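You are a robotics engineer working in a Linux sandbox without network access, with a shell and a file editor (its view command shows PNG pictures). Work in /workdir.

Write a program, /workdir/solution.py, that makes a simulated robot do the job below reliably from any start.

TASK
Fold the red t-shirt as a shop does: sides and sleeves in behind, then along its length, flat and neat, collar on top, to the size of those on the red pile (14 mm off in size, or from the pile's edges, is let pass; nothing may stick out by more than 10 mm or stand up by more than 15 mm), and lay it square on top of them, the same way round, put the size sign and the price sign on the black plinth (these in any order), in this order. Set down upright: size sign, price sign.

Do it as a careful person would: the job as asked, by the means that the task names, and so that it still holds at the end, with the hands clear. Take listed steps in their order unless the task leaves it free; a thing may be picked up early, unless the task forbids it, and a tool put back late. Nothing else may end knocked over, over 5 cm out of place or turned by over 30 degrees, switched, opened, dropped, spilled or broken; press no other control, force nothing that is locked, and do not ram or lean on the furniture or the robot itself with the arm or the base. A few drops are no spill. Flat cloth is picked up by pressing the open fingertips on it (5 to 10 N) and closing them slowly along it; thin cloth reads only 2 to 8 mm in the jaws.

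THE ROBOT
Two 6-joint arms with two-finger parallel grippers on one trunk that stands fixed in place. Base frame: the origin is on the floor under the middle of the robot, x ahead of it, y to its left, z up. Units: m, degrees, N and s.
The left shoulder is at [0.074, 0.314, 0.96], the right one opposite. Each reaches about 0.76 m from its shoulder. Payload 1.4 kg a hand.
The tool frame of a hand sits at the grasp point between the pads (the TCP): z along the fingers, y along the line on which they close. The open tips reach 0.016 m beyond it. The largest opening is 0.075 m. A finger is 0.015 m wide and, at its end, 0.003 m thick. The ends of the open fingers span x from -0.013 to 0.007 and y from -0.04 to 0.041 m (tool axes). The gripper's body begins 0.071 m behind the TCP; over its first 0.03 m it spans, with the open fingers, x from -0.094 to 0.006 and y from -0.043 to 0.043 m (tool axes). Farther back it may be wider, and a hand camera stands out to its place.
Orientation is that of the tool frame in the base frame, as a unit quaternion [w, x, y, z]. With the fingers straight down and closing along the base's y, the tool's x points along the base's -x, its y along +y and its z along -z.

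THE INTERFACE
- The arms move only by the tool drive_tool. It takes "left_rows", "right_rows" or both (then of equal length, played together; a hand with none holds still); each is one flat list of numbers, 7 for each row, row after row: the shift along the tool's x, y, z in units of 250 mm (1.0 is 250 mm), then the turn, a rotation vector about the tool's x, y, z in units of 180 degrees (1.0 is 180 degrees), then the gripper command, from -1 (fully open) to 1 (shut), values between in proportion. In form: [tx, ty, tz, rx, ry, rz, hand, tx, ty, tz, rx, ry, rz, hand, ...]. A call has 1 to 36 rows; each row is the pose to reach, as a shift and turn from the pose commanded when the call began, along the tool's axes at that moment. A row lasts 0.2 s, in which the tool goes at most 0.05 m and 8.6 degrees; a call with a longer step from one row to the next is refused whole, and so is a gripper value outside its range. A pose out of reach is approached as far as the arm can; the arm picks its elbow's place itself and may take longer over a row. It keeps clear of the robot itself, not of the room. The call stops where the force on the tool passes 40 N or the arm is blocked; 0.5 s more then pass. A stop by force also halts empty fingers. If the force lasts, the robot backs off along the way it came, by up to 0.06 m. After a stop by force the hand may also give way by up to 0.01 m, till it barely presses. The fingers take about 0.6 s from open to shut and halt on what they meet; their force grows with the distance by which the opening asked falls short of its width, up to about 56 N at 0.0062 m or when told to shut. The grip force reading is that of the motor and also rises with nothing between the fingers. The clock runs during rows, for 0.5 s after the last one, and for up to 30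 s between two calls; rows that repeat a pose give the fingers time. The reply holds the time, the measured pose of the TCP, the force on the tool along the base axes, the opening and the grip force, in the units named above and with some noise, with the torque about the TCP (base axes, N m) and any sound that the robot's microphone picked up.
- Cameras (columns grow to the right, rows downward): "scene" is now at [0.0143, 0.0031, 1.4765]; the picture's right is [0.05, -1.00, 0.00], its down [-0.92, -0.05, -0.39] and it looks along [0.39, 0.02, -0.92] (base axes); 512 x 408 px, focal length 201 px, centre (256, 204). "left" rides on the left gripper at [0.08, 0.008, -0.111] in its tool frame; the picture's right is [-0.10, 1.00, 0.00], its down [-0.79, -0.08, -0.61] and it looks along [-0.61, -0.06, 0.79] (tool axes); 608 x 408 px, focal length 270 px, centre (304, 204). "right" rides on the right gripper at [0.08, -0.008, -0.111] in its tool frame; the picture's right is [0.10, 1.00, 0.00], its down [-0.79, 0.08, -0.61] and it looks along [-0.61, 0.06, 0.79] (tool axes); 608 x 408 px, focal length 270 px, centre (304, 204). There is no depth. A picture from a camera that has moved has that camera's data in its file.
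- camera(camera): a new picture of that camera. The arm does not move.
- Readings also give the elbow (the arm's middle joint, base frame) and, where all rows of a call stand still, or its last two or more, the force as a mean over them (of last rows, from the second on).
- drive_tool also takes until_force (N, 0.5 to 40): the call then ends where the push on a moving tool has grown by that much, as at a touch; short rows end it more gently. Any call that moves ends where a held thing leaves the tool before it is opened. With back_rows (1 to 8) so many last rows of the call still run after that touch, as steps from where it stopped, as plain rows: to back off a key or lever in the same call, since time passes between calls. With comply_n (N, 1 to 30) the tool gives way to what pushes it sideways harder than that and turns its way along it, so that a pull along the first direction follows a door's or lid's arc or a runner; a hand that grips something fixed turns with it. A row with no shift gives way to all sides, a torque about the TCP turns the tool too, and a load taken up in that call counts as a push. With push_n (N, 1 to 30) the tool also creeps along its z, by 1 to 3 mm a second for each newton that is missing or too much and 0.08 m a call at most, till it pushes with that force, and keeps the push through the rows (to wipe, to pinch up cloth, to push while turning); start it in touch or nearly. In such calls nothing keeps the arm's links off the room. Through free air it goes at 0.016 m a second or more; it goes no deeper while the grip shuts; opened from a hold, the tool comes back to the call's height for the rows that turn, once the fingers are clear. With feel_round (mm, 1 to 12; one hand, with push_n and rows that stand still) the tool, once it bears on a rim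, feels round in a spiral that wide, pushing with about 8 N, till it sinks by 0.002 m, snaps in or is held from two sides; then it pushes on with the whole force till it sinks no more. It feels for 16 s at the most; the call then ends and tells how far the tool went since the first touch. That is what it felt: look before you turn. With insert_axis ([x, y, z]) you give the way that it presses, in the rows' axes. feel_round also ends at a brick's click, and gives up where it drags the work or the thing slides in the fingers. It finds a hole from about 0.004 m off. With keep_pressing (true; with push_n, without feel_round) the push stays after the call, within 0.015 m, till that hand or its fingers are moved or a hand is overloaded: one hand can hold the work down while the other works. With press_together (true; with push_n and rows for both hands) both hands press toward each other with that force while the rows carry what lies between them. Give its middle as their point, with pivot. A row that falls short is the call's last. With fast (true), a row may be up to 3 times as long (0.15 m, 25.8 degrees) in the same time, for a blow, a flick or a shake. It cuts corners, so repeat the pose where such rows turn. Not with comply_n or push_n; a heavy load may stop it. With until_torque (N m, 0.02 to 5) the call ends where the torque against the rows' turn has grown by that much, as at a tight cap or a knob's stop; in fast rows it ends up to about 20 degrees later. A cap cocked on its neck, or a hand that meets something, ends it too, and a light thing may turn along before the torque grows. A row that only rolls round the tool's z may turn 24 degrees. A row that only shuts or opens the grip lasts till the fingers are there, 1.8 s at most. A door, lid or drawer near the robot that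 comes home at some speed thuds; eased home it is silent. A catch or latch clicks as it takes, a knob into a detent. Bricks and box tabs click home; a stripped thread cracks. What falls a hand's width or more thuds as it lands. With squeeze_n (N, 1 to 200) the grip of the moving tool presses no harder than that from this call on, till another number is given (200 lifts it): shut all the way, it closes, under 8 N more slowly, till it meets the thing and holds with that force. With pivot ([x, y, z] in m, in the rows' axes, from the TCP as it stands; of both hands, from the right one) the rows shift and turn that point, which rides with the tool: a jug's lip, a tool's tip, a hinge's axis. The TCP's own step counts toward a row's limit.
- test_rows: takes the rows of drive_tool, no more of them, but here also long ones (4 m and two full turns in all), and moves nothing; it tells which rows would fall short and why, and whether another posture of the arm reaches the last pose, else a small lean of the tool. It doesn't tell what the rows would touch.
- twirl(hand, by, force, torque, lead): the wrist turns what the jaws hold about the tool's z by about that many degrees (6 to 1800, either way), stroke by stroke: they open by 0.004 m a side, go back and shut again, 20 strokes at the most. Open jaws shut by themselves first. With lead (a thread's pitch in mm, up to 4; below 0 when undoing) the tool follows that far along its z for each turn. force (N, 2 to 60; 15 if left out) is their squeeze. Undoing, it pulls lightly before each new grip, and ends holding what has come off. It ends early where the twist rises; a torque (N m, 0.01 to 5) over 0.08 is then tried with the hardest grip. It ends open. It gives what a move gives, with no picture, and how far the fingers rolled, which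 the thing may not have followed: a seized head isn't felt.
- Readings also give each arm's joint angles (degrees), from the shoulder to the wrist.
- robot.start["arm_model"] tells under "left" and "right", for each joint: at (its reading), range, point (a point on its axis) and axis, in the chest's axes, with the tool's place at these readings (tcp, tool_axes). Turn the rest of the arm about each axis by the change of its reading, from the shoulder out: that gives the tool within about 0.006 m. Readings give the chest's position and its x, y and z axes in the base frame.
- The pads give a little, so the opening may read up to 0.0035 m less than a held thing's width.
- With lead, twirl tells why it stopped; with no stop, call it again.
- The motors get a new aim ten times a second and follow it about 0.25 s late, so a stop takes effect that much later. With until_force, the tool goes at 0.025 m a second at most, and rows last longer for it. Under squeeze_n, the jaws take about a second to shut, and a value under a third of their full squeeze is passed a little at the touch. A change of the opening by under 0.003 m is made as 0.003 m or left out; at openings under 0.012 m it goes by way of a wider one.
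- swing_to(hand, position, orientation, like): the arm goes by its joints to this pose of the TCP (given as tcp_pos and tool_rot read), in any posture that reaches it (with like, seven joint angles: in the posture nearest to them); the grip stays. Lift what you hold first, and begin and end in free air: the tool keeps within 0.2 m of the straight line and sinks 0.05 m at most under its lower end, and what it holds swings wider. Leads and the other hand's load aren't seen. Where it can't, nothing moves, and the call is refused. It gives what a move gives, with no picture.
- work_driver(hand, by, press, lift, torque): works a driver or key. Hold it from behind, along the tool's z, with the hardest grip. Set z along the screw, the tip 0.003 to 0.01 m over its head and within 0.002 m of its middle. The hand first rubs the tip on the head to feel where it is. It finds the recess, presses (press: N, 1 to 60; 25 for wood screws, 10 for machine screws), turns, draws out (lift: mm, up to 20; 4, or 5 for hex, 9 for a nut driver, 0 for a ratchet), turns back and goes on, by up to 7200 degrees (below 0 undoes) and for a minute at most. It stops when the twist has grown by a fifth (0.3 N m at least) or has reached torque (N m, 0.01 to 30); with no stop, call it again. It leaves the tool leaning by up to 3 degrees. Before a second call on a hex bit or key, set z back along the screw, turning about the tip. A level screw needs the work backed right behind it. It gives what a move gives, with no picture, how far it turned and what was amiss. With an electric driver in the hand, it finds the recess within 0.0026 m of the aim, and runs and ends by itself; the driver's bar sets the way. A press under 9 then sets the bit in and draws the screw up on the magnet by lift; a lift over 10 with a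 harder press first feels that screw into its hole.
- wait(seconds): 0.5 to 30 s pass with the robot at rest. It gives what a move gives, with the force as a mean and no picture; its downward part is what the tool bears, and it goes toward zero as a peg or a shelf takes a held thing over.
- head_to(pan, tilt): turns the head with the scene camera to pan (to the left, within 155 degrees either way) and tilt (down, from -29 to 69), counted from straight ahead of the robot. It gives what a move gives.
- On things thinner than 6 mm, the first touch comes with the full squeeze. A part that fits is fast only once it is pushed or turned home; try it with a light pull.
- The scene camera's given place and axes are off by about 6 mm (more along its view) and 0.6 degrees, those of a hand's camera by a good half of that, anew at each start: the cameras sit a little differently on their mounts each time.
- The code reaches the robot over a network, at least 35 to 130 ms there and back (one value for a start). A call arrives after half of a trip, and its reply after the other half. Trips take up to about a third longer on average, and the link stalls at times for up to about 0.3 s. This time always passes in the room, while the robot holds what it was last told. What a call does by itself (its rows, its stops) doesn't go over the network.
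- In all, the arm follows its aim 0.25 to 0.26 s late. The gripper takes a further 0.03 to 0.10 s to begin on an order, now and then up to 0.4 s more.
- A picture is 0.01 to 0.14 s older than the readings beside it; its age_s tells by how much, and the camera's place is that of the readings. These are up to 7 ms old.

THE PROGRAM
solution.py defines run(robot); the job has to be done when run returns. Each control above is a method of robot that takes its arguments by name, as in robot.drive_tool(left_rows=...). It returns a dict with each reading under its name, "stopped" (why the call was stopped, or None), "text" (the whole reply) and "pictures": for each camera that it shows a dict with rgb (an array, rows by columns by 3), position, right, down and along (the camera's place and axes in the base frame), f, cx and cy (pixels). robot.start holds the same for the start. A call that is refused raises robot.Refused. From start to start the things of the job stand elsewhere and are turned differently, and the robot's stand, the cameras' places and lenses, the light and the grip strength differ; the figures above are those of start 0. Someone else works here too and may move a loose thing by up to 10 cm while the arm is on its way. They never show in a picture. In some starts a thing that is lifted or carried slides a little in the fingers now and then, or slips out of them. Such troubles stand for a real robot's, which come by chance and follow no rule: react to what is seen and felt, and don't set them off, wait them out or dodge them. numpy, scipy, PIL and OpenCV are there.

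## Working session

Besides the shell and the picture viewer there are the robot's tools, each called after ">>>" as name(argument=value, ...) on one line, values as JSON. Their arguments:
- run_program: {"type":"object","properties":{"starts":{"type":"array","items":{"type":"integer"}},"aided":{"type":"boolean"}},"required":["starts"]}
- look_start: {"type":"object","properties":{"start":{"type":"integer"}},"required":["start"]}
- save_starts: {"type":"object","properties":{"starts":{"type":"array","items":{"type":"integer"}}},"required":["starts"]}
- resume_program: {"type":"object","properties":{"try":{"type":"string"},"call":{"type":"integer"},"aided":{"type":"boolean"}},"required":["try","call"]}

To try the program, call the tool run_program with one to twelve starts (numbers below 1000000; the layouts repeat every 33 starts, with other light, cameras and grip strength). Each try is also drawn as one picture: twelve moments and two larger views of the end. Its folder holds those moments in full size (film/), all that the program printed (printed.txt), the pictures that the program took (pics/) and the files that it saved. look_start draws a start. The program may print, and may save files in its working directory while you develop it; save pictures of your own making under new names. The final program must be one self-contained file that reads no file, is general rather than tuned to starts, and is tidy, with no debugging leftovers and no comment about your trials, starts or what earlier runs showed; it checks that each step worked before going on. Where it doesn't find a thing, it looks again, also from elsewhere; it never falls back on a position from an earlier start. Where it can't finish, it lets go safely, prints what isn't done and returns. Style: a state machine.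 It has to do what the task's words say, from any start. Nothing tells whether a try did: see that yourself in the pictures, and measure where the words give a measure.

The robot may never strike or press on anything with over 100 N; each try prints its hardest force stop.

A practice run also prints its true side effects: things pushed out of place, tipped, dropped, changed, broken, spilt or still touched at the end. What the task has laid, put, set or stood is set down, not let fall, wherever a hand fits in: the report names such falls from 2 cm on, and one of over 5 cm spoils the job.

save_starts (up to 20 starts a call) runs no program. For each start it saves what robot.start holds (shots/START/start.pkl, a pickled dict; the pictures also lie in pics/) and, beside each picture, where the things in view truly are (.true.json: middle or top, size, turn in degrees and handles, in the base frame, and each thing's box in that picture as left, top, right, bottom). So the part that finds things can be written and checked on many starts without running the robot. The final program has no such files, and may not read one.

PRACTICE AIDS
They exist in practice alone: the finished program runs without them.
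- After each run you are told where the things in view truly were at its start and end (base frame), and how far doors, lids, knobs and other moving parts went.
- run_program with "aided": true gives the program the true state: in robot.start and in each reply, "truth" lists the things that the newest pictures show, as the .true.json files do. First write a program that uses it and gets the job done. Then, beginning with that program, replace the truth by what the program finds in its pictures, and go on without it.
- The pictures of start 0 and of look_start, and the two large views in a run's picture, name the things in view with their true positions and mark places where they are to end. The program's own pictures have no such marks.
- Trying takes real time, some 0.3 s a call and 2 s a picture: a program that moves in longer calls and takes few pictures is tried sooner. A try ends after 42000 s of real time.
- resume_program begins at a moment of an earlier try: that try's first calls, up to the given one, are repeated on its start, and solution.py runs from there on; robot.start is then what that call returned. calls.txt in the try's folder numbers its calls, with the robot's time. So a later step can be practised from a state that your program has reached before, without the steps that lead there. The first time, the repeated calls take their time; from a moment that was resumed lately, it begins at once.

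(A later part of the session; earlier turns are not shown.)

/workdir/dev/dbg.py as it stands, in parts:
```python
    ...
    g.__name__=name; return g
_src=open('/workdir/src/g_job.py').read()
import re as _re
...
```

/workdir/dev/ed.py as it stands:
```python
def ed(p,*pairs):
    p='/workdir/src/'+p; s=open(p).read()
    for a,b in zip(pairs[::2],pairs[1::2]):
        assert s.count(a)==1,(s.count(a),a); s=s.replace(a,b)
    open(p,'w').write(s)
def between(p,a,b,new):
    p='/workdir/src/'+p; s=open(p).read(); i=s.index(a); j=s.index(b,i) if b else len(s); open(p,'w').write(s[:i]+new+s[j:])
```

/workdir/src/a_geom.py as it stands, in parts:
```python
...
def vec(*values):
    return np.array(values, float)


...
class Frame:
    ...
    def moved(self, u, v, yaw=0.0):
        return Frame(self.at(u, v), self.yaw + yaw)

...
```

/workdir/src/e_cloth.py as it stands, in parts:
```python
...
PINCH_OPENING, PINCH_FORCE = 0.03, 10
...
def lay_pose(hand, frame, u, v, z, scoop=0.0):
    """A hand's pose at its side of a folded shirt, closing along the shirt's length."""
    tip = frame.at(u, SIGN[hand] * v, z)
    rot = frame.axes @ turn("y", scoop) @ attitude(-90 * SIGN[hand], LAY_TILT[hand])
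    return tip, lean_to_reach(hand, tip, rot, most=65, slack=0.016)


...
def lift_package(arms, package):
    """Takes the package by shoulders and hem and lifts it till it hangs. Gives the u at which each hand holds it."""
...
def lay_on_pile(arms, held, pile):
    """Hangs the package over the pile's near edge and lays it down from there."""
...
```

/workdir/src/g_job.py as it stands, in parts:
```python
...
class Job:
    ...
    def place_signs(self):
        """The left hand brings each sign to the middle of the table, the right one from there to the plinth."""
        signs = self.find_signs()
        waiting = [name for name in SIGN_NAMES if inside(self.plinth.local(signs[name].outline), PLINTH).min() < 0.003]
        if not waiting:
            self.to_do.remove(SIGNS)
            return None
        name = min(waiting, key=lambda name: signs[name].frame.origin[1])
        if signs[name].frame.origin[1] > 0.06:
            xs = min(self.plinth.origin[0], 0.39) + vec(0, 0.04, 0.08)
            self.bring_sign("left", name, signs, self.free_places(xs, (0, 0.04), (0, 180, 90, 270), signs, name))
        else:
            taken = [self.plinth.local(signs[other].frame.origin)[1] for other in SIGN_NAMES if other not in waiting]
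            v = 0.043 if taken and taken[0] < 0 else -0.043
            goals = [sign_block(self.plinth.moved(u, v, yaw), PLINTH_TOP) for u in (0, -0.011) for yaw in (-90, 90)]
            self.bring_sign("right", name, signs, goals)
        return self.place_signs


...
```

```bash
cd /workdir && cat src/e_cloth.py src/f_signs.py
```

```text
# ---------------------------------------------------------------- handling cloth

PINCH_OPENING, PINCH_FORCE = 0.03, 10
HOLDS_CLOTH = 0.001  # the jaws read more than this with cloth between them


def holding(arms, hands):
    return all(arms.width(hand) > HOLDS_CLOTH for hand in hands)


def pinch(arms, grips, opening=PINCH_OPENING):
    """Sets one fingertip on the cloth and one beside its edge, and draws the outer one to the inner one.

    Each hand's grip is a point on the edge, the direction into the cloth and the hand's attitude.
    """
    middles = {hand: edge + inward * (opening / 2 - 0.004) for hand, (edge, inward, _) in grips.items()}
    for hand, (_, _, rot) in grips.items():
        arms.travel(hand, middles[hand] + 0.05 * UP, rot, opening)
    for height, speed in ((0.008, 0.08), (-0.001, 0.03)):
        arms.follow({hand: [(middles[hand] + height * UP, rot)] for hand, (_, _, rot) in grips.items()}, speed=speed)
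    arms.bear_down(list(grips), PINCH_FORCE)
    stages = [*np.arange(0.0055, 0.75 * opening, 0.0055) / opening, 1, 1]
    arms.play({hand: [(arms.aim[hand][0] + inward * opening / 2 * min(1.2 * shut + 0.1, 1), arms.aim[hand][1],
                       opening * (1 - shut)) for shut in stages] for hand, (_, inward, _) in grips.items()})
    if not holding(arms, grips):
        raise Failed("the fingers did not catch the cloth")


def carry(arms, paths, speed):
    if not arms.follow(paths, speed=speed) or not holding(arms, paths):
        raise Failed("the cloth did not come along")


def smooth_out(arms, hands, direction, height, stroke):
    """Lets go and brushes on over the cloth, which lays the pinched edge flat."""
    arms.shift({hand: UP * (height - arms.height(hand)) for hand in hands}, opening=PINCH_OPENING)
    for _ in range(2):
        arms.shift({hand: UP * np.clip(height - arms.height(hand), -0.004, 0.004) + direction * stroke / 2
                    for hand in hands}, speed=0.06)
    arms.rise(hands, height + 0.07)


def press_and_drag(arms, holds, frames, opening=0.04, depth=0.003, above=0.025):
    """Presses the open fingertips on the cloth and slides it over the table through the frames.

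    Each hand's hold is a place and a heading in those frames, and a lean to the side.
    """
    paths = {hand: [] for hand in holds}
    for frame, (hand, (u, v, heading, side)) in itertools.product(frames, holds.items()):
        tip = frame.at(u, v, -depth)
        rot = lean_to_reach(hand, tip + 0.01 * UP, attitude(frame.yaw + heading, 0, side), slack=0.018)
        paths[hand].append((tip + UP * abs(rot[2, 1]) * opening / 2, rot))

    def over_start(hand, height):
        tip, rot = paths[hand][0]
        return tip + height * UP, lean_to_reach(hand, tip + height * UP, rot, slack=0.016)

    for hand in sorted(holds, key=lambda hand: paths[hand][0][0][0]):
        if np.linalg.norm(arms.tip(hand)[0] - paths[hand][0][0]) > 0.15:
            arms.travel(hand, *over_start(hand, above + 0.045), opening)
    for height, speed in ((above + 0.045, 0.1), (above, 0.08), (0, 0.04)):
        arms.follow({hand: [over_start(hand, height)] for hand in holds}, speed=speed)
    if not (arms.follow({hand: path[1:] for hand, path in paths.items()}, speed=0.07) and arms.catch_up(holds)):
        raise Failed("the hands were stopped while sliding the t-shirt")
    arms.rise(list(holds), above + 0.045)


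# ---------------------------------------------------------------- the folds

CUFF_SLANT = bearing(CUFF_TOP - CUFF_LOW)
CORNER_FOLD = {"left": 0.08, "right": 0.069}  # how far from the shirt's middle the side folds are laid
SLEEVE_FOLD = {"left": 0.075, "right": 0.07}
CUFF_SHARE, SLEEVE_SHIFT = 0.7, (0.006, 0.018)
LENGTH_FOLD = 0.159  # how far from the hem the cross fold is laid
STRIP_LENGTH = STRIP[:, 0].max()
HEM_REACH = 0.6  # the farthest x to which the hands can bring the shoulders
LAY_GRIP, LAY_OPENING = (0.027, 0.053), 0.062  # where the inner finger is set on the package, and the opening
LAY_SPREAD = LAY_GRIP[1] + 0.002  # keeps the cloth taut between the hands
LAY_TILT = {"left": 36, "right": 30}
LAY_SCOOP = 7.5  # the lean that puts the outer finger on the table while the inner one is on all the layers
HOLDS_PACKAGE = 0.0025

# The ways of the hands, ahead and up, that lift the package till it hangs and that lay it down again.
LIFT_PATH = ((-0.002, 0.02), (-0.007, 0.05), (-0.022, 0.082), (-0.04, 0.12), (-0.07, 0.155), (-0.11, 0.17))
LAY_PATH = ((-0.146, 0.167), (-0.137, 0.137), (-0.096, 0.106), (-0.05, 0.065), (-0.018, 0.034), (0, 0.018))
BRUSH_PATH = ((0.024, PINCH_OPENING), (0.047, 0.07), (0.06, 0.04))  # ahead of the grip, and the opening
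PATS = ((0.047, 0.05), (0.003, 0.058), (-0.048, 0.058), (-0.022, 0.05))


def flap_path(arms, hand, shirt, goal, top, headings, count):
    """The arc on which the hand turns a pinched flap over to the goal, given as for the shirt's left side."""
    sign = SIGN[hand]
    start = shirt.local(arms.tip(hand)[0]) * (1, sign)
    tilt, path = np.degrees(np.arccos(-arms.target(hand)[1][2, 2])), []
    for share in np.linspace(0, 1, count + 1)[1:]:
        over = (1 - np.cos(np.pi * share)) / 2
        u, v = start + (goal - start) * (share, over)
        tip = shirt.at(u, sign * v, top * np.sin(np.pi * share) + 0.017 * share)
        yaw = shirt.yaw + sign * np.interp(over, (0, 1), headings)
        tilt = max(tilt, least_tilt(hand, tip, yaw, 0.016 + 0.004 * share))
        path.append((tip, attitude(yaw, tilt)))
    return path


def fold_corner(arms, hand, shirt):
    """Turns the corner of the hem over, which begins the side fold."""
    sign, fold, rot = SIGN[hand], CORNER_FOLD[hand], attitude(shirt.yaw)
    inward = -sign * rot[:, 1]
    pinch(arms, {hand: (shirt.at(0.022, sign * HEM_CORNER[1]), inward, rot)})
    u, v = shirt.local(arms.tip(hand)[0]) * (1, sign)
    carry(arms, {hand: flap_path(arms, hand, shirt, vec(u, 2 * fold - v), 0.6 * (v - fold), (0, 0), 8)}, 0.08)
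    smooth_out(arms, (hand,), inward, 0.013, 0.03)


def find_sleeve(view, shirt, sign):
    """The frame in which the open shirt's outline fits one sleeve, which may have swung about its shoulder."""
    points = view.lift(view.cloth_edges(), CLOTH)
    u, v = (shirt.local(points) * (1, sign)).T
    points, shoulder = points[(u > 0.12) & (np.abs(v - 0.19) < 0.07)], SHOULDER * (1, sign)
    fits = [fit_outline(points, shirt.moved(*shoulder, sign * swing).moved(*-shoulder), SHIRT,
                        lambda local: (sign * local[:, 1] > 0.148) & (local[:, 0] > 0.18), (0.01, 0.005, 0.002))
            for swing in (0, 10, 20)]
    sleeve, count = max(fits, key=lambda fit: fit[1])
    if count < 25:
        raise Failed("the sleeve does not lie open")
    return sleeve


def fold_sleeve(arms, hand, shirt, sleeve):
    """Turns the sleeve and the rest of its side over."""
    sign, fold = SIGN[hand], SLEEVE_FOLD[hand]
    cuff = sleeve.at(*(CUFF_LOW + CUFF_SHARE * (CUFF_TOP - CUFF_LOW)) * (1, sign))
    far = np.linalg.norm((cuff - arm_base(hand))[:2])
    yaw = sleeve.yaw + sign * (CUFF_SLANT - np.interp(far, (0.5, 0.56), (0, 20)))
    inward = -sign * attitude(yaw)[:, 1]
    tilt = max(least_tilt(hand, cuff + step, yaw) for step in (0.05 * UP, PINCH_OPENING * inward - 0.01 * UP))
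    pinch(arms, {hand: (cuff, inward, attitude(yaw, tilt))})
    u, v = sleeve.local(arms.tip(hand)[0]) * (1, sign)
    headings = (sign * (yaw - shirt.yaw), -CUFF_SLANT)
    path = flap_path(arms, hand, shirt, vec(u, 2 * fold - v) + SLEEVE_SHIFT, 0.55 * (v - fold), headings, 12)
    carry(arms, {hand: path}, 0.1)
    smooth_out(arms, (hand,), -sign * path[-1][1][:, 1], 0.013 if hand == "left" else 0.016, 0.05)


def check_side(view, shirt, sign, length):
    """Makes sure that a side of the shirt lies folded in over this length from the hem."""
    u, v = (shirt.local(view.lift(view.cloth_edges(), FOLD_EDGE)) * (1, sign)).T
    v = v[(u > 0.008) & (u < length) & (v > 0.03) & (v < 0.16)]
    if len(v) < 3 or np.percentile(v, 90) > 0.118:
        raise Failed("the side did not stay folded")


def quarter_turn(arms, strip, goal):
    """Turns the strip to the left: half way to the goal, or from there to the goal."""
    start, end = strip.moved(STRIP_LENGTH / 2, 0), goal.moved(STRIP_LENGTH / 2, 0)
    if end.yaw - start.yaw > 110:
        holds, end = {"left": (0.115, 0.02, -15, 0), "right": (-0.115, -0.045, -60, 0)}, start.towards(end, 0.5)
    else:
        holds = {"left": (0.115, -0.02, -122, -8), "right": (-0.11, -0.04, -165, 0)}
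    press_and_drag(arms, holds, start.way_to(end))


def shoulder_corner(view, strip, sign):
    points = strip.local(view.lift(view.cloth_edges(), FOLD_EDGE)) * (1, sign)
    points = points[(np.abs(points - (0.32, 0.081)) < (0.06, 0.029)).all(1)]
    if len(points) < 5:
        raise Failed("a shoulder of the t-shirt is hidden")
    outward = points.sum(1)
    return strip.at(*points[outward > outward.max() - 0.003].mean(0) * (1, sign))


def fold_across(arms, view, strip):
    """Takes the strip, whose collar points at the robot, by the shoulders and lays them on the hem.

    Gives the frame of the package that this makes.
    """
    tilt, grips, yaws = 32, {}, {}
    for hand in HANDS:
        corner, yaw = shoulder_corner(view, strip, -SIGN[hand]), strip.yaw + SIGN[hand] * 58
        roll = Posture(hand, corner, attitude(yaw, tilt)).joints[5]
        yaw += roll - np.clip(roll, -105, 105)
        rot, yaws[hand] = attitude(yaw, tilt), (yaw, strip.yaw + SIGN[hand] * 130)
        inward = SIGN[hand] * rot[:, 1]
        grips[hand] = (corner + 0.002 * inward - 0.006 * turn("z", yaw)[:, 0], inward, rot)
    pinch(arms, grips, 0.034)
    held = {hand: strip.local(arms.tip(hand)[0]) - (0, SIGN[hand] * 0.004) for hand in HANDS}
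    pull = strip.origin[0] - HEM_REACH
    if pull > 0.005:
        way = ((0.2 * pull, 0.012), (pull, 0.025))
        carry(arms, {hand: [(strip.at(u + back, v, z), grips[hand][2]) for back, z in way]
                     for hand, (u, v) in held.items()}, 0.08)
        strip = strip.moved(pull, 0)
    paths = {hand: [] for hand in HANDS}
    for over, (hand, (u, v)) in itertools.product((1 - np.cos(np.linspace(0, np.pi, 17)[1:])) / 2, held.items()):
        height = np.interp(over, (0, 0.03, 0.12, 0.85, 1), (0.02, 0.045, 0.075, 0.075, 0.03))
        tip = strip.at(u + 2 * (LENGTH_FOLD - u) * over, v, height)
        rot = attitude(np.interp(over, (0, 1), yaws[hand]), tilt)
        paths[hand].append((tip, lean_to_reach(hand, tip, rot, slack=0.016)))
    carry(arms, paths, 0.12)
    smooth_out(arms, HANDS, -strip.axes[:, 0], 0.027, 0.035)
    return strip.moved(LENGTH_FOLD - LENGTH / 2, 0, -180)


def shift_package(arms, hand, package, goal):
    """Slides the package over the table, with the hand leaning ahead only, so that both fingers bear."""
    frames = [frame.moved(-0.008, 0) for frame in package.way_to(goal)]
    for tilt, heading in itertools.product(range(0, 46, 3), sorted(range(-90, 91, 10), key=abs)):
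        if all(reachable(hand, frame.at(0, 0, 0.01), attitude(frame.yaw + heading, tilt), 0.02) for frame in frames):
            break
    else:
        raise Failed(f"the {hand} hand can't reach the folded t-shirt")
    path = [(frame.at(0, 0, -0.001), attitude(frame.yaw + heading, tilt)) for frame in frames]
    tip, rot = path[0]
    arms.travel(hand, tip + 0.08 * UP, lean_to_reach(hand, tip + 0.08 * UP, rot, slack=0.016), FULL_OPEN)
    for height, speed in ((0.035, 0.08), (0, 0.04)):
        arms.move(hand, tip + height * UP, rot, speed=speed)
    if not (arms.follow({hand: path[1:]}, speed=0.07) and arms.catch_up([hand])):
        raise Failed("the hand was stopped while sliding the t-shirt")
    arms.rise([hand], 0.08)


def lay_pose(hand, frame, u, v, z, scoop=0.0):
    """A hand's pose at its side of a folded shirt, closing along the shirt's length."""
    tip = frame.at(u, SIGN[hand] * v, z)
    rot = frame.axes @ turn("y", scoop) @ attitude(-90 * SIGN[hand], LAY_TILT[hand])
    return tip, lean_to_reach(hand, tip, rot, most=65, slack=0.016)


def hem_left_behind(arms, hand, package):
    view = arms.look(hand)
    places = np.array([[package.at(u, SIGN[hand] * v) for u in (0.025, 0.035, 0.045)] for v in (0.02, 0.035, 0.05)])
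    return view.sample(view.red_mask().astype(np.float32), places).mean() > 0.3


def lift_package(arms, package):
    """Takes the package by shoulders and hem and lifts it till it hangs. Gives the u at which each hand holds it."""
    u, v = LAY_GRIP
    pinch(arms, {hand: (package.at(u + LAY_OPENING - 0.004, SIGN[hand] * v), -package.axes[:, 0],
                        lay_pose(hand, package, u + 0.02, v, 0.05, LAY_SCOOP)[1]) for hand in HANDS}, LAY_OPENING)
    held = {hand: package.local(arms.tip(hand)[0])[0] for hand in HANDS}
    paths = {hand: [lay_pose(hand, package, held[hand] + ahead, LAY_SPREAD, z, LAY_SCOOP * (z < 0.1))
                    for ahead, z in LIFT_PATH] for hand in HANDS}
    arms.follow({hand: path[:3] for hand, path in paths.items()}, speed=0.1)
    if any(arms.width(hand) < HOLDS_PACKAGE or hem_left_behind(arms, hand, package) for hand in HANDS):
        arms.follow({hand: path[1::-1] for hand, path in paths.items()}, speed=0.1)
        smooth_out(arms, HANDS, package.axes[:, 0], 0.02, 0.04)
        raise Failed("the fingers did not catch all the layers")
    carry(arms, {hand: path[3:] for hand, path in paths.items()}, 0.1)
    return held


def lay_on_pile(arms, held, pile):
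    """Hangs the package over the pile's near edge and lays it down from there."""
    paths = {hand: [lay_pose(hand, pile, u + 0.004 + ahead, LAY_SPREAD, PILE_TOP + z) for ahead, z in LAY_PATH]
             for hand, u in held.items()}
    carry(arms, {hand: path[:1] for hand, path in paths.items()}, 0.1)
    carry(arms, {hand: path[1:] for hand, path in paths.items()}, 0.08)
    brush_out(arms, held, pile)


def brush_out(arms, held, pile):
    """Lets go and draws the shoulders out between the fingers, which then open wide, lest they drag the cloth along."""
    arms.grip(HANDS, PINCH_OPENING, 2)
    for ahead, opening in BRUSH_PATH:
        ends = {hand: lay_pose(hand, pile, u + ahead, LAY_SPREAD, PILE_TOP + 0.024) for hand, u in held.items()}
        arms.follow({hand: [(tip + UP * abs(rot[2, 1]) * opening / 2, rot)] for hand, (tip, rot) in ends.items()},
                    opening, speed=0.05)
    arms.rise(HANDS, PILE_TOP + 0.06)


def pat_down(arms, pile):
    """Presses the bulges out of the collar and the folds of the shirt on the pile."""
    arms.grip(HANDS, 0.046)
    for u, v in PATS:
        arms.follow({hand: [lay_pose(hand, pile, u, v, PILE_TOP + z) for z in (0.05, 0.004, 0.004, 0.05)]
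                     for hand in HANDS}, speed=0.07)
    arms.rise(HANDS, PILE_TOP + 0.1)


# ---------------------------------------------------------------- handling the signs

SIGN_GRIP, SIGN_HOVER = 0.013, 0.08  # heights of the fingertips at a sign and over it
OVER_TABLE, OVER_PLINTH = 0.012, PLINTH_TOP + 0.02  # heights of a carried sign
SIGN_SQUEEZE, FULL_SQUEEZE = 30, 200


class SignGrip:
    """A grip from above, with the hand turned by `heading` against the sign and leaning ahead by `tilt`."""

    def __init__(self, hand, heading, tilt):
        self.hand, self.heading, self.tilt = hand, heading, tilt
        self.span = SIGN_SIZE[0] if heading % 180 else SIGN_SIZE[1]
        self.opening = min(self.span + 0.03, FULL_OPEN)

    def pose(self, frame, height):
        rot = attitude(frame.yaw + self.heading, self.tilt)
        return frame.at(0, 0, height + SIGN_GRIP + 0.008) + 0.008 * rot[:, 2], rot

    def possible(self, frame, height, blocks):
        """Whether the hand can be at a sign there, with its fingers and its camera clear of the blocks."""
        tip, rot = self.pose(frame, height)
        return reachable(self.hand, tip, rot, 0.016) and keeps_clear(tip, rot, self.opening, blocks)

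    def hover(self, frame, base):
        tip, rot = self.pose(frame, base + SIGN_HOVER - SIGN_GRIP)
        return tip, lean_to_reach(self.hand, tip, rot, most=30)


def sign_route(grip, sign, goal, table, blocks):
    """Frames and heights for a way round the blocks.

    The way is low, and the jaws close along it if they can, so that a sign that sinks in them neither falls nor tips.
    """
    def posed(place, yaw, period=360):
        radial = bearing(place - arm_base(grip.hand))
        return Frame(place, radial + wrap(yaw + grip.heading - radial, period) - grip.heading)

    def leg(one, other):
        yaw = posed((one.origin + other.origin) / 2, bearing(other.origin - one.origin) + 90 - grip.heading, 180).yaw
        return Frame(one.origin, yaw), Frame(other.origin, yaw)

    def through(*stations):
        route = []
        for frame in [start] + [f for one, other in zip(stations, stations[1:]) for f in one.way_to(other)[1:]]:
            foot = hull(frame.world(SIGN_FOOT))
            gaps = [(gap(foot, block.outline), block.top > PLINTH_TOP) for block in blocks]
            height = OVER_PLINTH if any(room < 0.045 and not tall for room, tall in gaps) else OVER_TABLE
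            if (inside(foot, table).min() < 0.01 or any(room < 0.008 and tall for room, tall in gaps)
                    or not grip.possible(frame, height, blocks)):
                return None
            route.append((frame, height))
        return route

    start, end = (posed(block.frame.origin, block.frame.yaw) for block in (sign, goal))
    middle = start.towards(end, 0.5)
    for step in sorted(itertools.product(np.arange(-0.15, 0.16, 0.05), repeat=2), key=np.linalg.norm):
        via = Frame(middle.origin[:2] + step, middle.yaw)
        first, second = leg(start, via), leg(via, end)
        route = (through(start, *first, *second, end) or through(start, first[1], *second, end)
                 or through(start, via, end))
        if route:
            return route
    return None


def plan_sign(hand, sign, goals, table, blocks):
    """The easiest grip with which the hand can bring the sign to one of the goals, that goal, and the route."""
    grips = [SignGrip(hand, heading, tilt) for heading in (0, 90, 180, 270) for tilt in range(0, 46, 5)]
    for grip in sorted(grips, key=lambda grip: grip.tilt + (22 if grip.heading % 180 else 0)):
        if grip.possible(sign.frame, sign.base, blocks):
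            for goal in [goal for goal in goals if grip.possible(goal.frame, goal.base, blocks)][:4]:
                route = sign_route(grip, sign, goal, table, blocks)
                if route:
                    return grip, goal, route
    raise Failed(f"the {hand} hand has no way to move the sign")


def move_sign(arms, sign, grip, goal, route):
    """From over the sign: takes it, carries it along the route and sets it down."""
    hand = grip.hand
    tip, rot = grip.pose(sign.frame, sign.base)
    arms.move(hand, tip + 0.04 * UP, rot, opening=grip.opening, speed=0.08)
    arms.trim(hand, tip + 0.04 * UP, 0.003)
    if not arms.shift({hand: -0.04 * UP}, speed=0.06):
        raise Failed("the hand was stopped on its way down to the sign")
    arms.grip([hand], 0, 6, squeeze_n=SIGN_SQUEEZE)
    if abs(arms.width(hand) - grip.span) > 0.006:
        raise Failed("the fingers did not catch the sign")
    held = arms.tip(hand)[0] - tip
    path = [grip.pose(frame, height + held[2]) for frame, height in route]
    if not arms.move(hand, *path[0], speed=0.05):
        raise Failed("the sign did not come up")
    arms.trim(hand, path[0][0], 0.003)
    droop = arms.target(hand)[0][2] - arms.tip(hand)[0][2]
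    if (not arms.follow({hand: [(tip + droop * UP, rot) for tip, rot in path[1:]]}, speed=0.12)
            or abs(arms.width(hand) - grip.span) > 0.006):
        raise Failed("the sign did not come along")
    for most in (route[-1][1] - goal.base + 0.003, 0.004, 0.004):
        height = arms.tip(hand)[0][2]
        left, pressed = height - grip.pose(goal.frame, goal.base + held[2])[0][2], height - arms.target(hand)[0][2]
        if left < 0.0015 or pressed > 0.006:
            break
        arms.shift({hand: -min(left + 0.001, most) * UP}, speed=0.03)
    arms.follow({hand: [arms.target(hand)] * 4}, opening=grip.opening, squeeze_n=FULL_SQUEEZE)
    arms.rise([hand], goal.base + SIGN_HOVER, speed=0.08)
```

```bash
cd /workdir && cat src/a_geom.py src/d_arms.py
```

```text
"""Folds the red t-shirt, lays it on the red pile and stands the two signs on the black plinth.

The hands and cameras are first calibrated on the open shirt. It takes both hands to lay the folded shirt down flat, so
the pile is slid to where both reach it, and back afterwards. The state machine is the class Job at the end.
"""

import copy
import itertools

import cv2
import numpy as np
from scipy import ndimage, optimize, spatial
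from scipy.spatial.transform import Rotation

# ---------------------------------------------------------------- geometry

HANDS = ("left", "right")
SIGN = {"left": 1, "right": -1}
UP = np.array([0.0, 0.0, 1.0])
TABLE = 0.74  # height of the table top in the calibrated frame
TIP = np.array([0.003, 0.0, 0.016])  # middle of the fingertips, tool frame
FULL_OPEN = 0.075
HAND_CAMERA = np.array([0.08, 0.0, -0.111])
HAND_BULK = np.array([*itertools.product((-0.094, -0.044, 0.006), (-0.055, 0, 0.055), (-0.071, -0.1)),
                      *itertools.product((0.055, 0.08, 0.105), (-0.025, 0, 0.025), (-0.086, -0.111, -0.136))])
FINGER_SECTIONS = ((0.016, 0, 0.006), (-0.01, -0.02, 0.012), (-0.04, -0.042, 0.022))  # z, least x and thickness
UPPER_ARM, FOREARM, WRIST, HAND, FINGER_OFFSET = 0.264, 0.2522, 0.074, 0.1663, 0.044
ELBOW_OFFSET = 13.76
JOINT_RANGES = (147, 117, 174, 88, 87, 118)
SAFE_RANGES = (140, 112, 168, 81, 75, 113)  # these leave room for what the calibration adds


class Failed(Exception):
    """A step did not work."""


def vec(*values):
    return np.array(values, float)


def unit(v):
    return v / np.linalg.norm(v)


def wrap(angle, period=360):
    return (angle + period / 2) % period - period / 2


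def bearing(v):
    return np.degrees(np.arctan2(v[1], v[0]))


def turn(axis, degrees):
    return Rotation.from_euler(axis, degrees, degrees=True).as_matrix()


def exp_turn(rotvec):
    return Rotation.from_rotvec(rotvec).as_matrix()


def log_turn(matrix):
    return Rotation.from_matrix(matrix).as_rotvec()


def attitude(yaw, tilt=0.0, side=0.0):
    """Fingers down and closing across the heading `yaw`, leaning ahead by `tilt` and to the left by `side`."""
    return turn("z", yaw) @ turn("y", -tilt) @ turn("x", side) @ np.diag([-1.0, 1.0, -1.0])


class Frame:
    """A place and a heading on the table: u runs along the heading, v to its left."""

    def __init__(self, origin, yaw):
        self.origin = vec(origin[0], origin[1], TABLE)
        self.yaw = yaw
        self.axes = turn("z", yaw)

    def at(self, u, v, z=0.0):
        return self.origin + self.axes @ vec(u, v, z)

    def local(self, points):
        return (np.asarray(points)[..., :2] - self.origin[:2]) @ self.axes[:2, :2]

    def world(self, points):
        return np.asarray(points) @ self.axes[:2, :2].T + self.origin[:2]

    def moved(self, u, v, yaw=0.0):
        return Frame(self.at(u, v), self.yaw + yaw)

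    def towards(self, other, share):
        return Frame(self.origin + (other.origin - self.origin) * share, self.yaw + (other.yaw - self.yaw) * share)

    def distance(self, other):
        return np.linalg.norm(other.origin - self.origin)

    def way_to(self, other):
        """The frames from this one to the other, in small steps."""
        count = int(max(self.distance(other) / 0.02, abs(other.yaw - self.yaw) / 6)) + 2
        return [self.towards(other, share) for share in np.linspace(0, 1, count)]


def arm_base(hand):
    return vec(0.06, 0.3 * SIGN[hand], 0.9602)


class Posture:
    """The arm's elbow-up posture for a pose of the TCP."""

    def __init__(self, hand, pos, rot):
        self.pos, self.rot, self.base = pos, rot, arm_base(hand)
        fingers = rot[:, 2]
        self.cuff = pos - HAND * fingers - FINGER_OFFSET * rot[:, 0]
        swing = bearing(self.cuff - self.base)
        out, self.across, _ = turn("z", swing).T
        pitch = np.arctan2(fingers[2], fingers @ out)
        link = out * np.cos(pitch) + UP * np.sin(pitch)
        self.wrist = self.cuff - WRIST * link
        self.shoulder = self.base + 0.02 * out
        ahead, above = (self.wrist - self.shoulder) @ out, self.wrist[2] - self.shoulder[2]
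        span = np.hypot(ahead, above)
        bend = np.arccos(np.clip((span**2 - UPPER_ARM**2 - FOREARM**2) / (2 * UPPER_ARM * FOREARM), -1, 1))
        rise = np.arctan2(above, ahead) + np.arctan2(FOREARM * np.sin(bend), UPPER_ARM + FOREARM * np.cos(bend))
        self.elbow = self.shoulder + UPPER_ARM * (out * np.cos(rise) + UP * np.sin(rise))
        self.pivot = np.cross(self.across, link)
        roll = np.arctan2(rot[:, 0] @ np.cross(fingers, self.pivot), rot[:, 0] @ self.pivot)
        sway = np.arcsin(np.clip(fingers @ self.across, -1, 1))
        lean, fold = 90 - np.degrees(rise), np.degrees(bend) + ELBOW_OFFSET
        self.joints = vec(swing, lean, fold, 90 - lean - fold - np.degrees(pitch), np.degrees(sway), np.degrees(roll))
        self.slack = UPPER_ARM + FOREARM - span

    def reachable(self, slack, ranges=SAFE_RANGES):
        return self.slack >= slack and bool(np.all(np.abs(self.joints) <= ranges))

    def error_model(self):
        """How the true pose (shift, turn) follows from joint offsets, sag under gravity and a shift of the base."""
        axes = np.array([UP, self.across, self.across, self.across, -self.pivot, self.rot[:, 2]])
        points = np.array([self.base, self.shoulder, self.elbow, self.wrist, self.cuff, self.cuff])
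        jacobian = np.vstack([np.cross(axes, self.pos - points).T, axes.T])
        centres = [(self.shoulder + self.elbow) / 2, (self.elbow + self.wrist) / 2, (self.wrist + self.cuff) / 2,
                   self.cuff + 0.06 * self.rot[:, 2]]
        masses = (1.3, 1.0, 0.45, 1.1)
        load = [sum(m * axes[j] @ np.cross(c - points[j], -9.8 * UP) for c, m in zip(centres[j - 1:], masses[j - 1:]))
                for j in range(1, 5)]
        return np.hstack([jacobian, jacobian[:, 1:5] * load / (10, 5, 1, 0.3), np.eye(6)[:, :3]])


def forward(hand, joints):
    """The pose of the TCP for the joint angles of a Posture."""
    swing, lean, fold, pitch, sway, roll = joints
    rot = turn("z", swing)
    pos = arm_base(hand) + 0.02 * rot[:, 0]
    for angle, length in ((lean, UPPER_ARM), (fold - ELBOW_OFFSET, FOREARM), (pitch + ELBOW_OFFSET, WRIST)):
        rot = rot @ turn("y", angle)
        pos = pos + length * rot[:, 2]
    rot = rot @ turn("x", -sway) @ turn("z", roll)
    return pos + rot @ vec(FINGER_OFFSET, 0, HAND), rot


def reachable(hand, tip, rot, slack):
    return Posture(hand, tip - rot @ TIP, rot).reachable(slack)


def lean_to_reach(hand, tip, rot, axis=None, most=50, slack=0.014):
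    """`rot` leaned as little as needed to reach `tip`: about `axis`, or else straight away from the shoulder."""
    away = np.cross(unit((tip - arm_base(hand)) * (1, 1, 0)), UP)
    axis = away if axis is None else axis * np.sign(axis @ away)
    for angle in np.radians(np.arange(0, most + 0.1, 0.5)):
        leaned = exp_turn(axis * angle) @ rot
        if reachable(hand, tip, leaned, slack):
            return leaned
    raise Failed(f"the {hand} hand can't reach {np.round(tip, 2)}")


def least_tilt(hand, tip, yaw, slack=0.016):
    for tilt in range(48):
        if reachable(hand, tip, attitude(yaw, tilt), slack):
            return tilt
    raise Failed(f"the {hand} hand can't reach {np.round(tip, 2)}")


def mirrored(half, other_half=None):
    """A closed outline from its left half, which is given in millimetres."""
    return np.vstack([half, np.multiply(half if other_half is None else other_half, (1, -1))[::-1]]) / 1000


def hull(points):
    return points[spatial.ConvexHull(points).vertices[::-1]]


def inside(points, polygon):
    """How deep the points lie within a convex polygon whose corners run clockwise."""
    sides = np.roll(polygon, -1, 0) - polygon
    normals = sides[:, ::-1] * (1, -1) / np.linalg.norm(sides, axis=1, keepdims=True)
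    return (points[..., :2] @ normals.T - (polygon * normals).sum(1)).min(-1)


def gap(one, other):
    """The room between two convex polygons, below zero where they overlap."""
    return -inside(np.zeros(2), hull((one[:, None] - other).reshape(-1, 2)))


class Block:
    """A thing that stands on the table, or `base` over it."""

    def __init__(self, frame, polygon, top, base=0.0):
        self.frame, self.top, self.base = frame, top, base
        self.outline = hull(frame.world(polygon))


def keeps_clear(tip, rot, opening, blocks):
    """Whether the hand's body and camera are clear of the table, and they and the fingers clear of the blocks."""
    fingers = [(x, y * (opening / 2 + thickness), z)
               for z, back, thickness in FINGER_SECTIONS for x in (back, 0.008) for y in (-1, 1)]
    points = tip + (np.vstack([HAND_BULK, fingers]) - TIP) @ rot.T
    hits = ((inside(points, block.outline) > -0.006) & (points[:, 2] < TABLE + block.top + 0.006) for block in blocks)
    return points[:len(HAND_BULK), 2].min() > TABLE + 0.008 and not any(hit.any() for hit in hits)


def polygon_offsets(points, polygon):
    """Each point's signed offset from the nearest side of a polygon, that side's normal, and the distance."""
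    sides = np.roll(polygon, -1, 0) - polygon
    rel = points[:, None] - polygon
    rel = rel - np.clip((rel * sides).sum(-1) / (sides**2).sum(-1), 0, 1)[..., None] * sides
    nearest = np.linalg.norm(rel, axis=-1).argmin(1)
    rel = rel[np.arange(len(points)), nearest]
    normals = (sides[:, ::-1] * (-1, 1) / np.linalg.norm(sides, axis=1, keepdims=True))[nearest]
    return (rel * normals).sum(1), normals, np.linalg.norm(rel, axis=1)


# ---------------------------------------------------------------- arms

ROW_SECONDS, ROW_SHIFT, ROW_TURN, MAX_ROWS = 0.2, 0.045, 7.5, 36
PARK = vec(65, 15, 85, 78, 0, 0)


class Arms:
    """Moves the fingertips in the calibrated frame."""

    def __init__(self, robot):
        self.robot = robot
        self.calibration = Calibration()
        self.reading = robot.wait(seconds=0.5)
        self.aim = {hand: self.read_pose(hand) for hand in HANDS}
        self.opening = {hand: self.width(hand) for hand in HANDS}

    def read_pose(self, hand):
        w, x, y, z = self.reading[hand + "_tool_rot"]
        return np.array(self.reading[hand + "_tcp_pos"], float), Rotation.from_quat([x, y, z, w]).as_matrix()

    def width(self, hand):
        return self.reading[hand + "_gripper_width"]

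    def tip(self, hand, pose=None):
        """Where the fingertips are, and the tool's attitude."""
        pos, rot = self.calibration.to_true(hand, *(pose or self.read_pose(hand)))
        return pos + rot @ TIP, rot

    def target(self, hand):
        """Where the fingertips were last sent."""
        return self.tip(hand, self.aim[hand])

    def shot(self, camera):
        view = View(self.robot.camera(camera=camera)["pictures"][camera])
        return camera, view, None if camera == "scene" else self.read_pose(camera)

    def look(self, camera):
        return self.calibration.view(*self.shot(camera))

    def turn_head(self, pan, tilt):
        self.reading = self.robot.head_to(pan=pan, tilt=tilt)

    def play(self, rows, **options):
        """Plays each hand's rows of (position, attitude, opening), given as the readings count them."""
        for first in range(0, len(next(iter(rows.values()))), MAX_ROWS):
            arguments = {}
            for hand, own in rows.items():
                part, (start, axes) = own[first:first + MAX_ROWS], self.aim[hand]
                arguments[hand + "_rows"] = np.concatenate(
                    [np.r_[(pos - start) @ axes / 0.25, log_turn(axes.T @ rot) / np.pi,
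                           np.clip(1 - 2 * opening / FULL_OPEN, -1, 1)] for pos, rot, opening in part]).tolist()
                self.aim[hand], self.opening[hand] = part[-1][:2], part[-1][2]
            self.reading = self.robot.drive_tool(**arguments, **options)
            if self.reading["stopped"] or not all(self.arrived(hand) for hand in rows):
                self.aim.update({hand: self.read_pose(hand) for hand in rows})
                return False
        return True

    def arrived(self, hand):
        """Whether the hand is near its aim, after some time to catch up."""
        for _ in range(3):
            (pos, rot), (aim, axes) = self.read_pose(hand), self.aim[hand]
            if np.linalg.norm(pos - aim) < 0.045 and np.linalg.norm(log_turn(rot.T @ axes)) < 0.25:
                return True
            self.reading = self.robot.wait(seconds=0.5)
        return False

    def follow(self, paths, opening=None, speed=0.15, **options):
        """Takes each hand's fingertips straight through poses of (tip, attitude); the opening changes on the way."""
        stations = {hand: [self.aim[hand]] + [self.calibration.to_read(hand, tip - rot @ TIP, rot) for tip, rot in path]
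                    for hand, path in paths.items()}
        legs = {hand: [(pos, rot, to - pos, log_turn(rot.T @ to_rot)) for (pos, rot), (to, to_rot) in zip(own, own[1:])]
                for hand, own in stations.items()}
        counts = np.ceil(np.max([[max(np.linalg.norm(shift) / min(speed * ROW_SECONDS, ROW_SHIFT),
                                      np.degrees(np.linalg.norm(twist)) / ROW_TURN, 1) for _, _, shift, twist in own]
                                 for own in legs.values()], axis=0))
        rows = {}
        for hand, own in legs.items():
            poses = [(pos + shift * f, rot @ exp_turn(twist * f))
                     for (pos, rot, shift, twist), count in zip(own, counts) for f in np.arange(1, count + 1) / count]
            first = self.opening[hand]
            openings = np.linspace(first, first if opening is None else opening, len(poses) + 1)[1:]
            rows[hand] = [(*pose, width) for pose, width in zip(poses, openings)]
        return self.play(rows, **options)

    def move(self, hand, tip, rot=None, **options):
        return self.follow({hand: [(tip, self.target(hand)[1] if rot is None else rot)]}, **options)

    def shift(self, steps, **options):
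        """Moves each hand by its step, leaning it where the arm is too short."""
        paths = {}
        for hand, step in steps.items():
            tip, rot = self.target(hand)
            tips = [tip + step * f for f in np.linspace(0, 1, int(np.linalg.norm(step) / 0.03) + 2)[1:]]
            paths[hand] = [(t, lean_to_reach(hand, t, rot)) for t in tips]
        longest = max(map(len, paths.values()))
        return self.follow({hand: path + path[-1:] * (longest - len(path)) for hand, path in paths.items()}, **options)

    def trim(self, hand, tip, within=0.0015, **options):
        """Takes out what the soft joints fall short of `tip`."""
        for _ in range(3):
            miss = tip - self.tip(hand)[0]
            if np.linalg.norm(miss) < within:
                break
            self.move(hand, self.target(hand)[0] + np.clip(miss, -0.006, 0.006), **options)

    def catch_up(self, hands):
        """Brings fingertips that trail on the table to their aim: goes beyond it by as much, and back."""
        paths = {}
        for hand in hands:
            aim, rot = self.target(hand)
            beyond = aim + np.clip(aim - self.tip(hand)[0], -0.025, 0.025) * (1, 1, 0)
            paths[hand] = [(beyond, lean_to_reach(hand, beyond, rot, slack=0.008))] * 3 + [(aim, rot)]
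        return self.follow(paths, speed=0.07)

    def bear_down(self, hands, force):
        """Presses on the table with about this force, which follows from how far the soft arm gives."""
        for _ in range(3):
            steps = {}
            for hand in hands:
                tip, aim = self.tip(hand)[0], self.target(hand)[0]
                stiffness = np.interp(np.linalg.norm((tip - arm_base(hand))[:2]), (0.35, 0.6), (2300, 900))
                steps[hand] = np.clip(tip[2] - aim[2] - force / stiffness, -0.005, 0.005)
            if max(map(abs, steps.values())) < 0.0015:
                break
            self.follow({hand: [(self.target(hand)[0] + step * UP, self.target(hand)[1])]
                         for hand, step in steps.items()})

    def grip(self, hands, opening, rows=1, **options):
        return self.play({hand: [(*self.aim[hand], opening)] * rows for hand in hands}, **options)

    def height(self, hand):
        return self.tip(hand)[0][2] - TABLE

    def rise(self, hands, height, **options):
        """Lifts the fingertips to `height` over the table."""
        return self.shift({hand: UP * max(height - self.height(hand), 0) for hand in hands}, **options)

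    def swing(self, hand, joints, opening=None):
        """Goes to a posture by the joints, keeping above the things on the table."""
        start = Posture(hand, *self.aim[hand]).joints
        ends = [self.aim[hand][0][2], forward(hand, joints)[0][2]]
        for count in range(2, 200):
            fractions = np.linspace(0, 1, count)
            poses = []
            for f in (fractions + 0.5 - 0.5 * np.cos(np.pi * fractions)) / 2:
                posture = start + (joints - start) * f
                while forward(hand, posture)[0][2] < min(min(ends) + 0.1 * np.sin(np.pi * f), TABLE + 0.16) - 0.002:
                    posture[1] -= 0.25
                poses.append(forward(hand, posture))
            if all(np.linalg.norm(a[0] - b[0]) < ROW_SHIFT and np.degrees(np.linalg.norm(log_turn(a[1].T @ b[1])))
                   < ROW_TURN for a, b in zip(poses, poses[1:])):
                break
        opening = self.opening[hand] if opening is None else opening
        if not self.play({hand: [(*pose, opening) for pose in poses[1:]]}):
            raise Failed(f"the {hand} arm was stopped on its way")

    def travel(self, hand, tip, rot, opening=None):
        posture = Posture(hand, *self.calibration.to_read(hand, tip - rot @ TIP, rot))
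        if not posture.reachable(0.005, JOINT_RANGES):
            raise Failed(f"the {hand} hand can't reach {np.round(tip, 2)}")
        self.swing(hand, posture.joints, opening)

    def park(self, hand):
        """Takes the hand aside. There it hangs free, so it shows whether the robot has the same aim as the program."""
        for _ in range(3):
            self.swing(hand, PARK * (SIGN[hand], 1, 1, 1, 1, 1))
            if np.linalg.norm(self.read_pose(hand)[0] - self.aim[hand][0]) < 0.008:
                break
            self.aim[hand] = self.read_pose(hand)
```

```bash
cd /workdir && cp -r src old/src070 && python3 - <<'E'
exec(open('/workdir/dev/ed.py').read())
ed('g_job.py','xs = min(self.plinth.origin[0], 0.39) + vec(0, 0.04, 0.08)','xs = np.clip(self.plinth.origin[0], 0.335, 0.39) + vec(0, 0.04, 0.08)')
ed('e_cloth.py','LENGTH_FOLD = 0.159','LENGTH_FOLD = 0.158',
 'lay_pose(hand, pile, u + 0.004 + ahead,','lay_pose(hand, pile, u + 0.005 + ahead,')
E
grep -n "lay_on_pile" src/*.py; cat dev/fz.sh; cat dev/h60.py | head -50
```

```text
src/e_cloth.py:253:def lay_on_pile(arms, held, pile):
src/g_job.py:278:        lay_on_pile(self.arms, lift_package(self.arms, self.shirt), self.pile)
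#!/bin/sh
# fuzzed dry runs: dev/fz.sh first last
cd /workdir; dev/b.sh >/dev/null; cp solution.py /tmp/fz_solution.py
seq $1 $2 | SOL=/tmp/fz_solution.py OMP_NUM_THREADS=1 OPENBLAS_NUM_THREADS=1 xargs -P2 -I{} sh -c 'python3 dev/fake.py {} 1 2>&1 | uniq | cut -c1-130 | tr "\n" ";" > /tmp/fz_{}.txt'
for k in $(seq $1 $2); do grep -vE "^The job is done.;[0-9]+ END t [0-9.]+;$" /tmp/fz_$k.txt; done; true
__name__='x'
exec(open('/workdir/dev/h53.py').read())
import ast
R=[];N=[]
for d in sorted(sum((glob.glob('runs/%s_start*'%a) for a in sys.argv[1:]),[])):
    L=open(d+'/log.txt').read()
    j=L.find('STATE flatten'); i=L.rfind('STATE stack',0,j)
    if j<0: continue
    m=re.search(r'TRUE survey shirt (\[.*?\]) top \S+ own (\[\[.*?\]\]) neck',L); own=np.array(ast.literal_eval(m[2]))
    s=re.search(r'STATE clear_room call \d+ t \S+ shirt \((\S+) (\S+) (\S+)\)',L); off=np.array([float(s[1]),float(s[2])])-own.mean(0)[:2]
    rows=[r for r in L[i:j].split('\n') if r.startswith('  #')]
    P=lambda r:(np.array(re.search(r'tip=\[(.*?)\]',r)[1].split(),float),np.array(re.search(r'z=\[(.*?)\]',r)[1].split(),float),float(re.search(r' w=(\S+)',r)[1]))
    pin=[P(r) for r in rows if ' n=10 ' in r and P(r)[0][2]<15][-2:]; rel=[P(r) for r in rows if P(r)[2]<15][-2:]
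    m=re.search(r'pile \((\S+) (\S+) (\S+)\)',L[j:]); pile=Frame((float(m[1]),float(m[2])),float(m[3]))
    m=re.search(r'package \((\S+) (\S+) (\S+)\)',L[i:]); pk=Frame((float(m[1]),float(m[2])),float(m[3]))
    TT=[Frame(ast.literal_eval(T[0]),float(T[1])+90) for T in (re.findall(r'TRUE fetch_pile T (\[.*?\]) (\S+)',L[:i])[-1],re.findall(r'TRUE stack T (\[.*?\]) (\S+)',L)[-1])]; T=TT[1]
    G=lambda s:[np.array(ast.literal_eval(s[k]))[...,:2] for k in (0,2,3)]
    c0,h0,n0=G(re.findall(r'TRUE \w+ shirt (\[.*?\]) top (\S+) own (\[\[.*?\]\]) neck (\[.*?\])',L[:i])[-1])
    c,h,n=G(re.findall(r'TRUE flatten shirt (\[.*?\]) top (\S+) own (\[\[.*?\]\]) neck (\[.*?\])',L)[0])
    R.append([*T.local(c)*1000,T.local(n)[0]*1000,*pile.local(TT[0].origin[:2]+off)*1000,TT[0].distance(T)*1000,pk.local(c0+off)[0]*1000,pk.local(h0+off)[:,0].mean()*1000,np.mean([pk.local(p[0]/1000)[0] for p in pin])*1000,np.mean([pile.local(p[0]/1000)[0] for p in rel])*1000,np.mean([p[2] for p in pin]),np.mean([p[2] for p in rel]),np.mean([p[0][2] for p in pin]),pile.origin[0]*1000]); N.append(d[5:8]+' '+d[-4:])
R=np.array(R); names='mid midv neck pileU pileV pmove pkmid pkhem held rel w0 w1 pinz x'.split()
print(' '*8,' '.join('%6s'%n for n in names))
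for n,r in zip(N,R):
    if n[:3]==sys.argv[-1]: print(n,' '.join('%6.1f'%x for x in r))
for n,r in (('mean',R.mean(0)),('sd',R.std(0)),('corr',np.corrcoef(R.T)[0])): print('%8s'%n,' '.join('%6.2f'%x for x in r))
```

```bash
cd /workdir && python3 - <<'E'
exec(open('/workdir/dev/ed.py').read())
ed('g_job.py','lay_on_pile(self.arms, lift_package(self.arms, self.shirt), self.pile)','lay_on_pile(self.arms, lift_package(self.arms, self.shirt), self.pile.moved(*LAY_ALLOWANCE))')
ed('e_cloth.py','lay_pose(hand, pile, u + 0.005 + ahead,','lay_pose(hand, pile, u + ahead,',
 'LAY_TILT = {','LAY_ALLOWANCE = (0.005, -0.002)  # for the way that the cloth settles as it is laid down\nLAY_TILT = {',
 'BRUSH_PATH = ((0.024, PINCH_OPENING), (0.047, 0.07), (0.06, 0.04))','BRUSH_PATH = ((0.02, PINCH_OPENING), (0.043, 0.07), (0.056, 0.04))')
E
time dev/fz.sh 0 32 | cut -c1-300 | head -5
```

```text
real	2m4.472s
user	3m58.363s
sys	0m2.260s
```

```bash
cd /workdir && python3 dev/final.py && wc -l solution.py && grep -nE "truth|dbg|open\(" solution.py | head; cp solution.py old/final_a.py
```

```text
1646 lines
1645 solution.py
```

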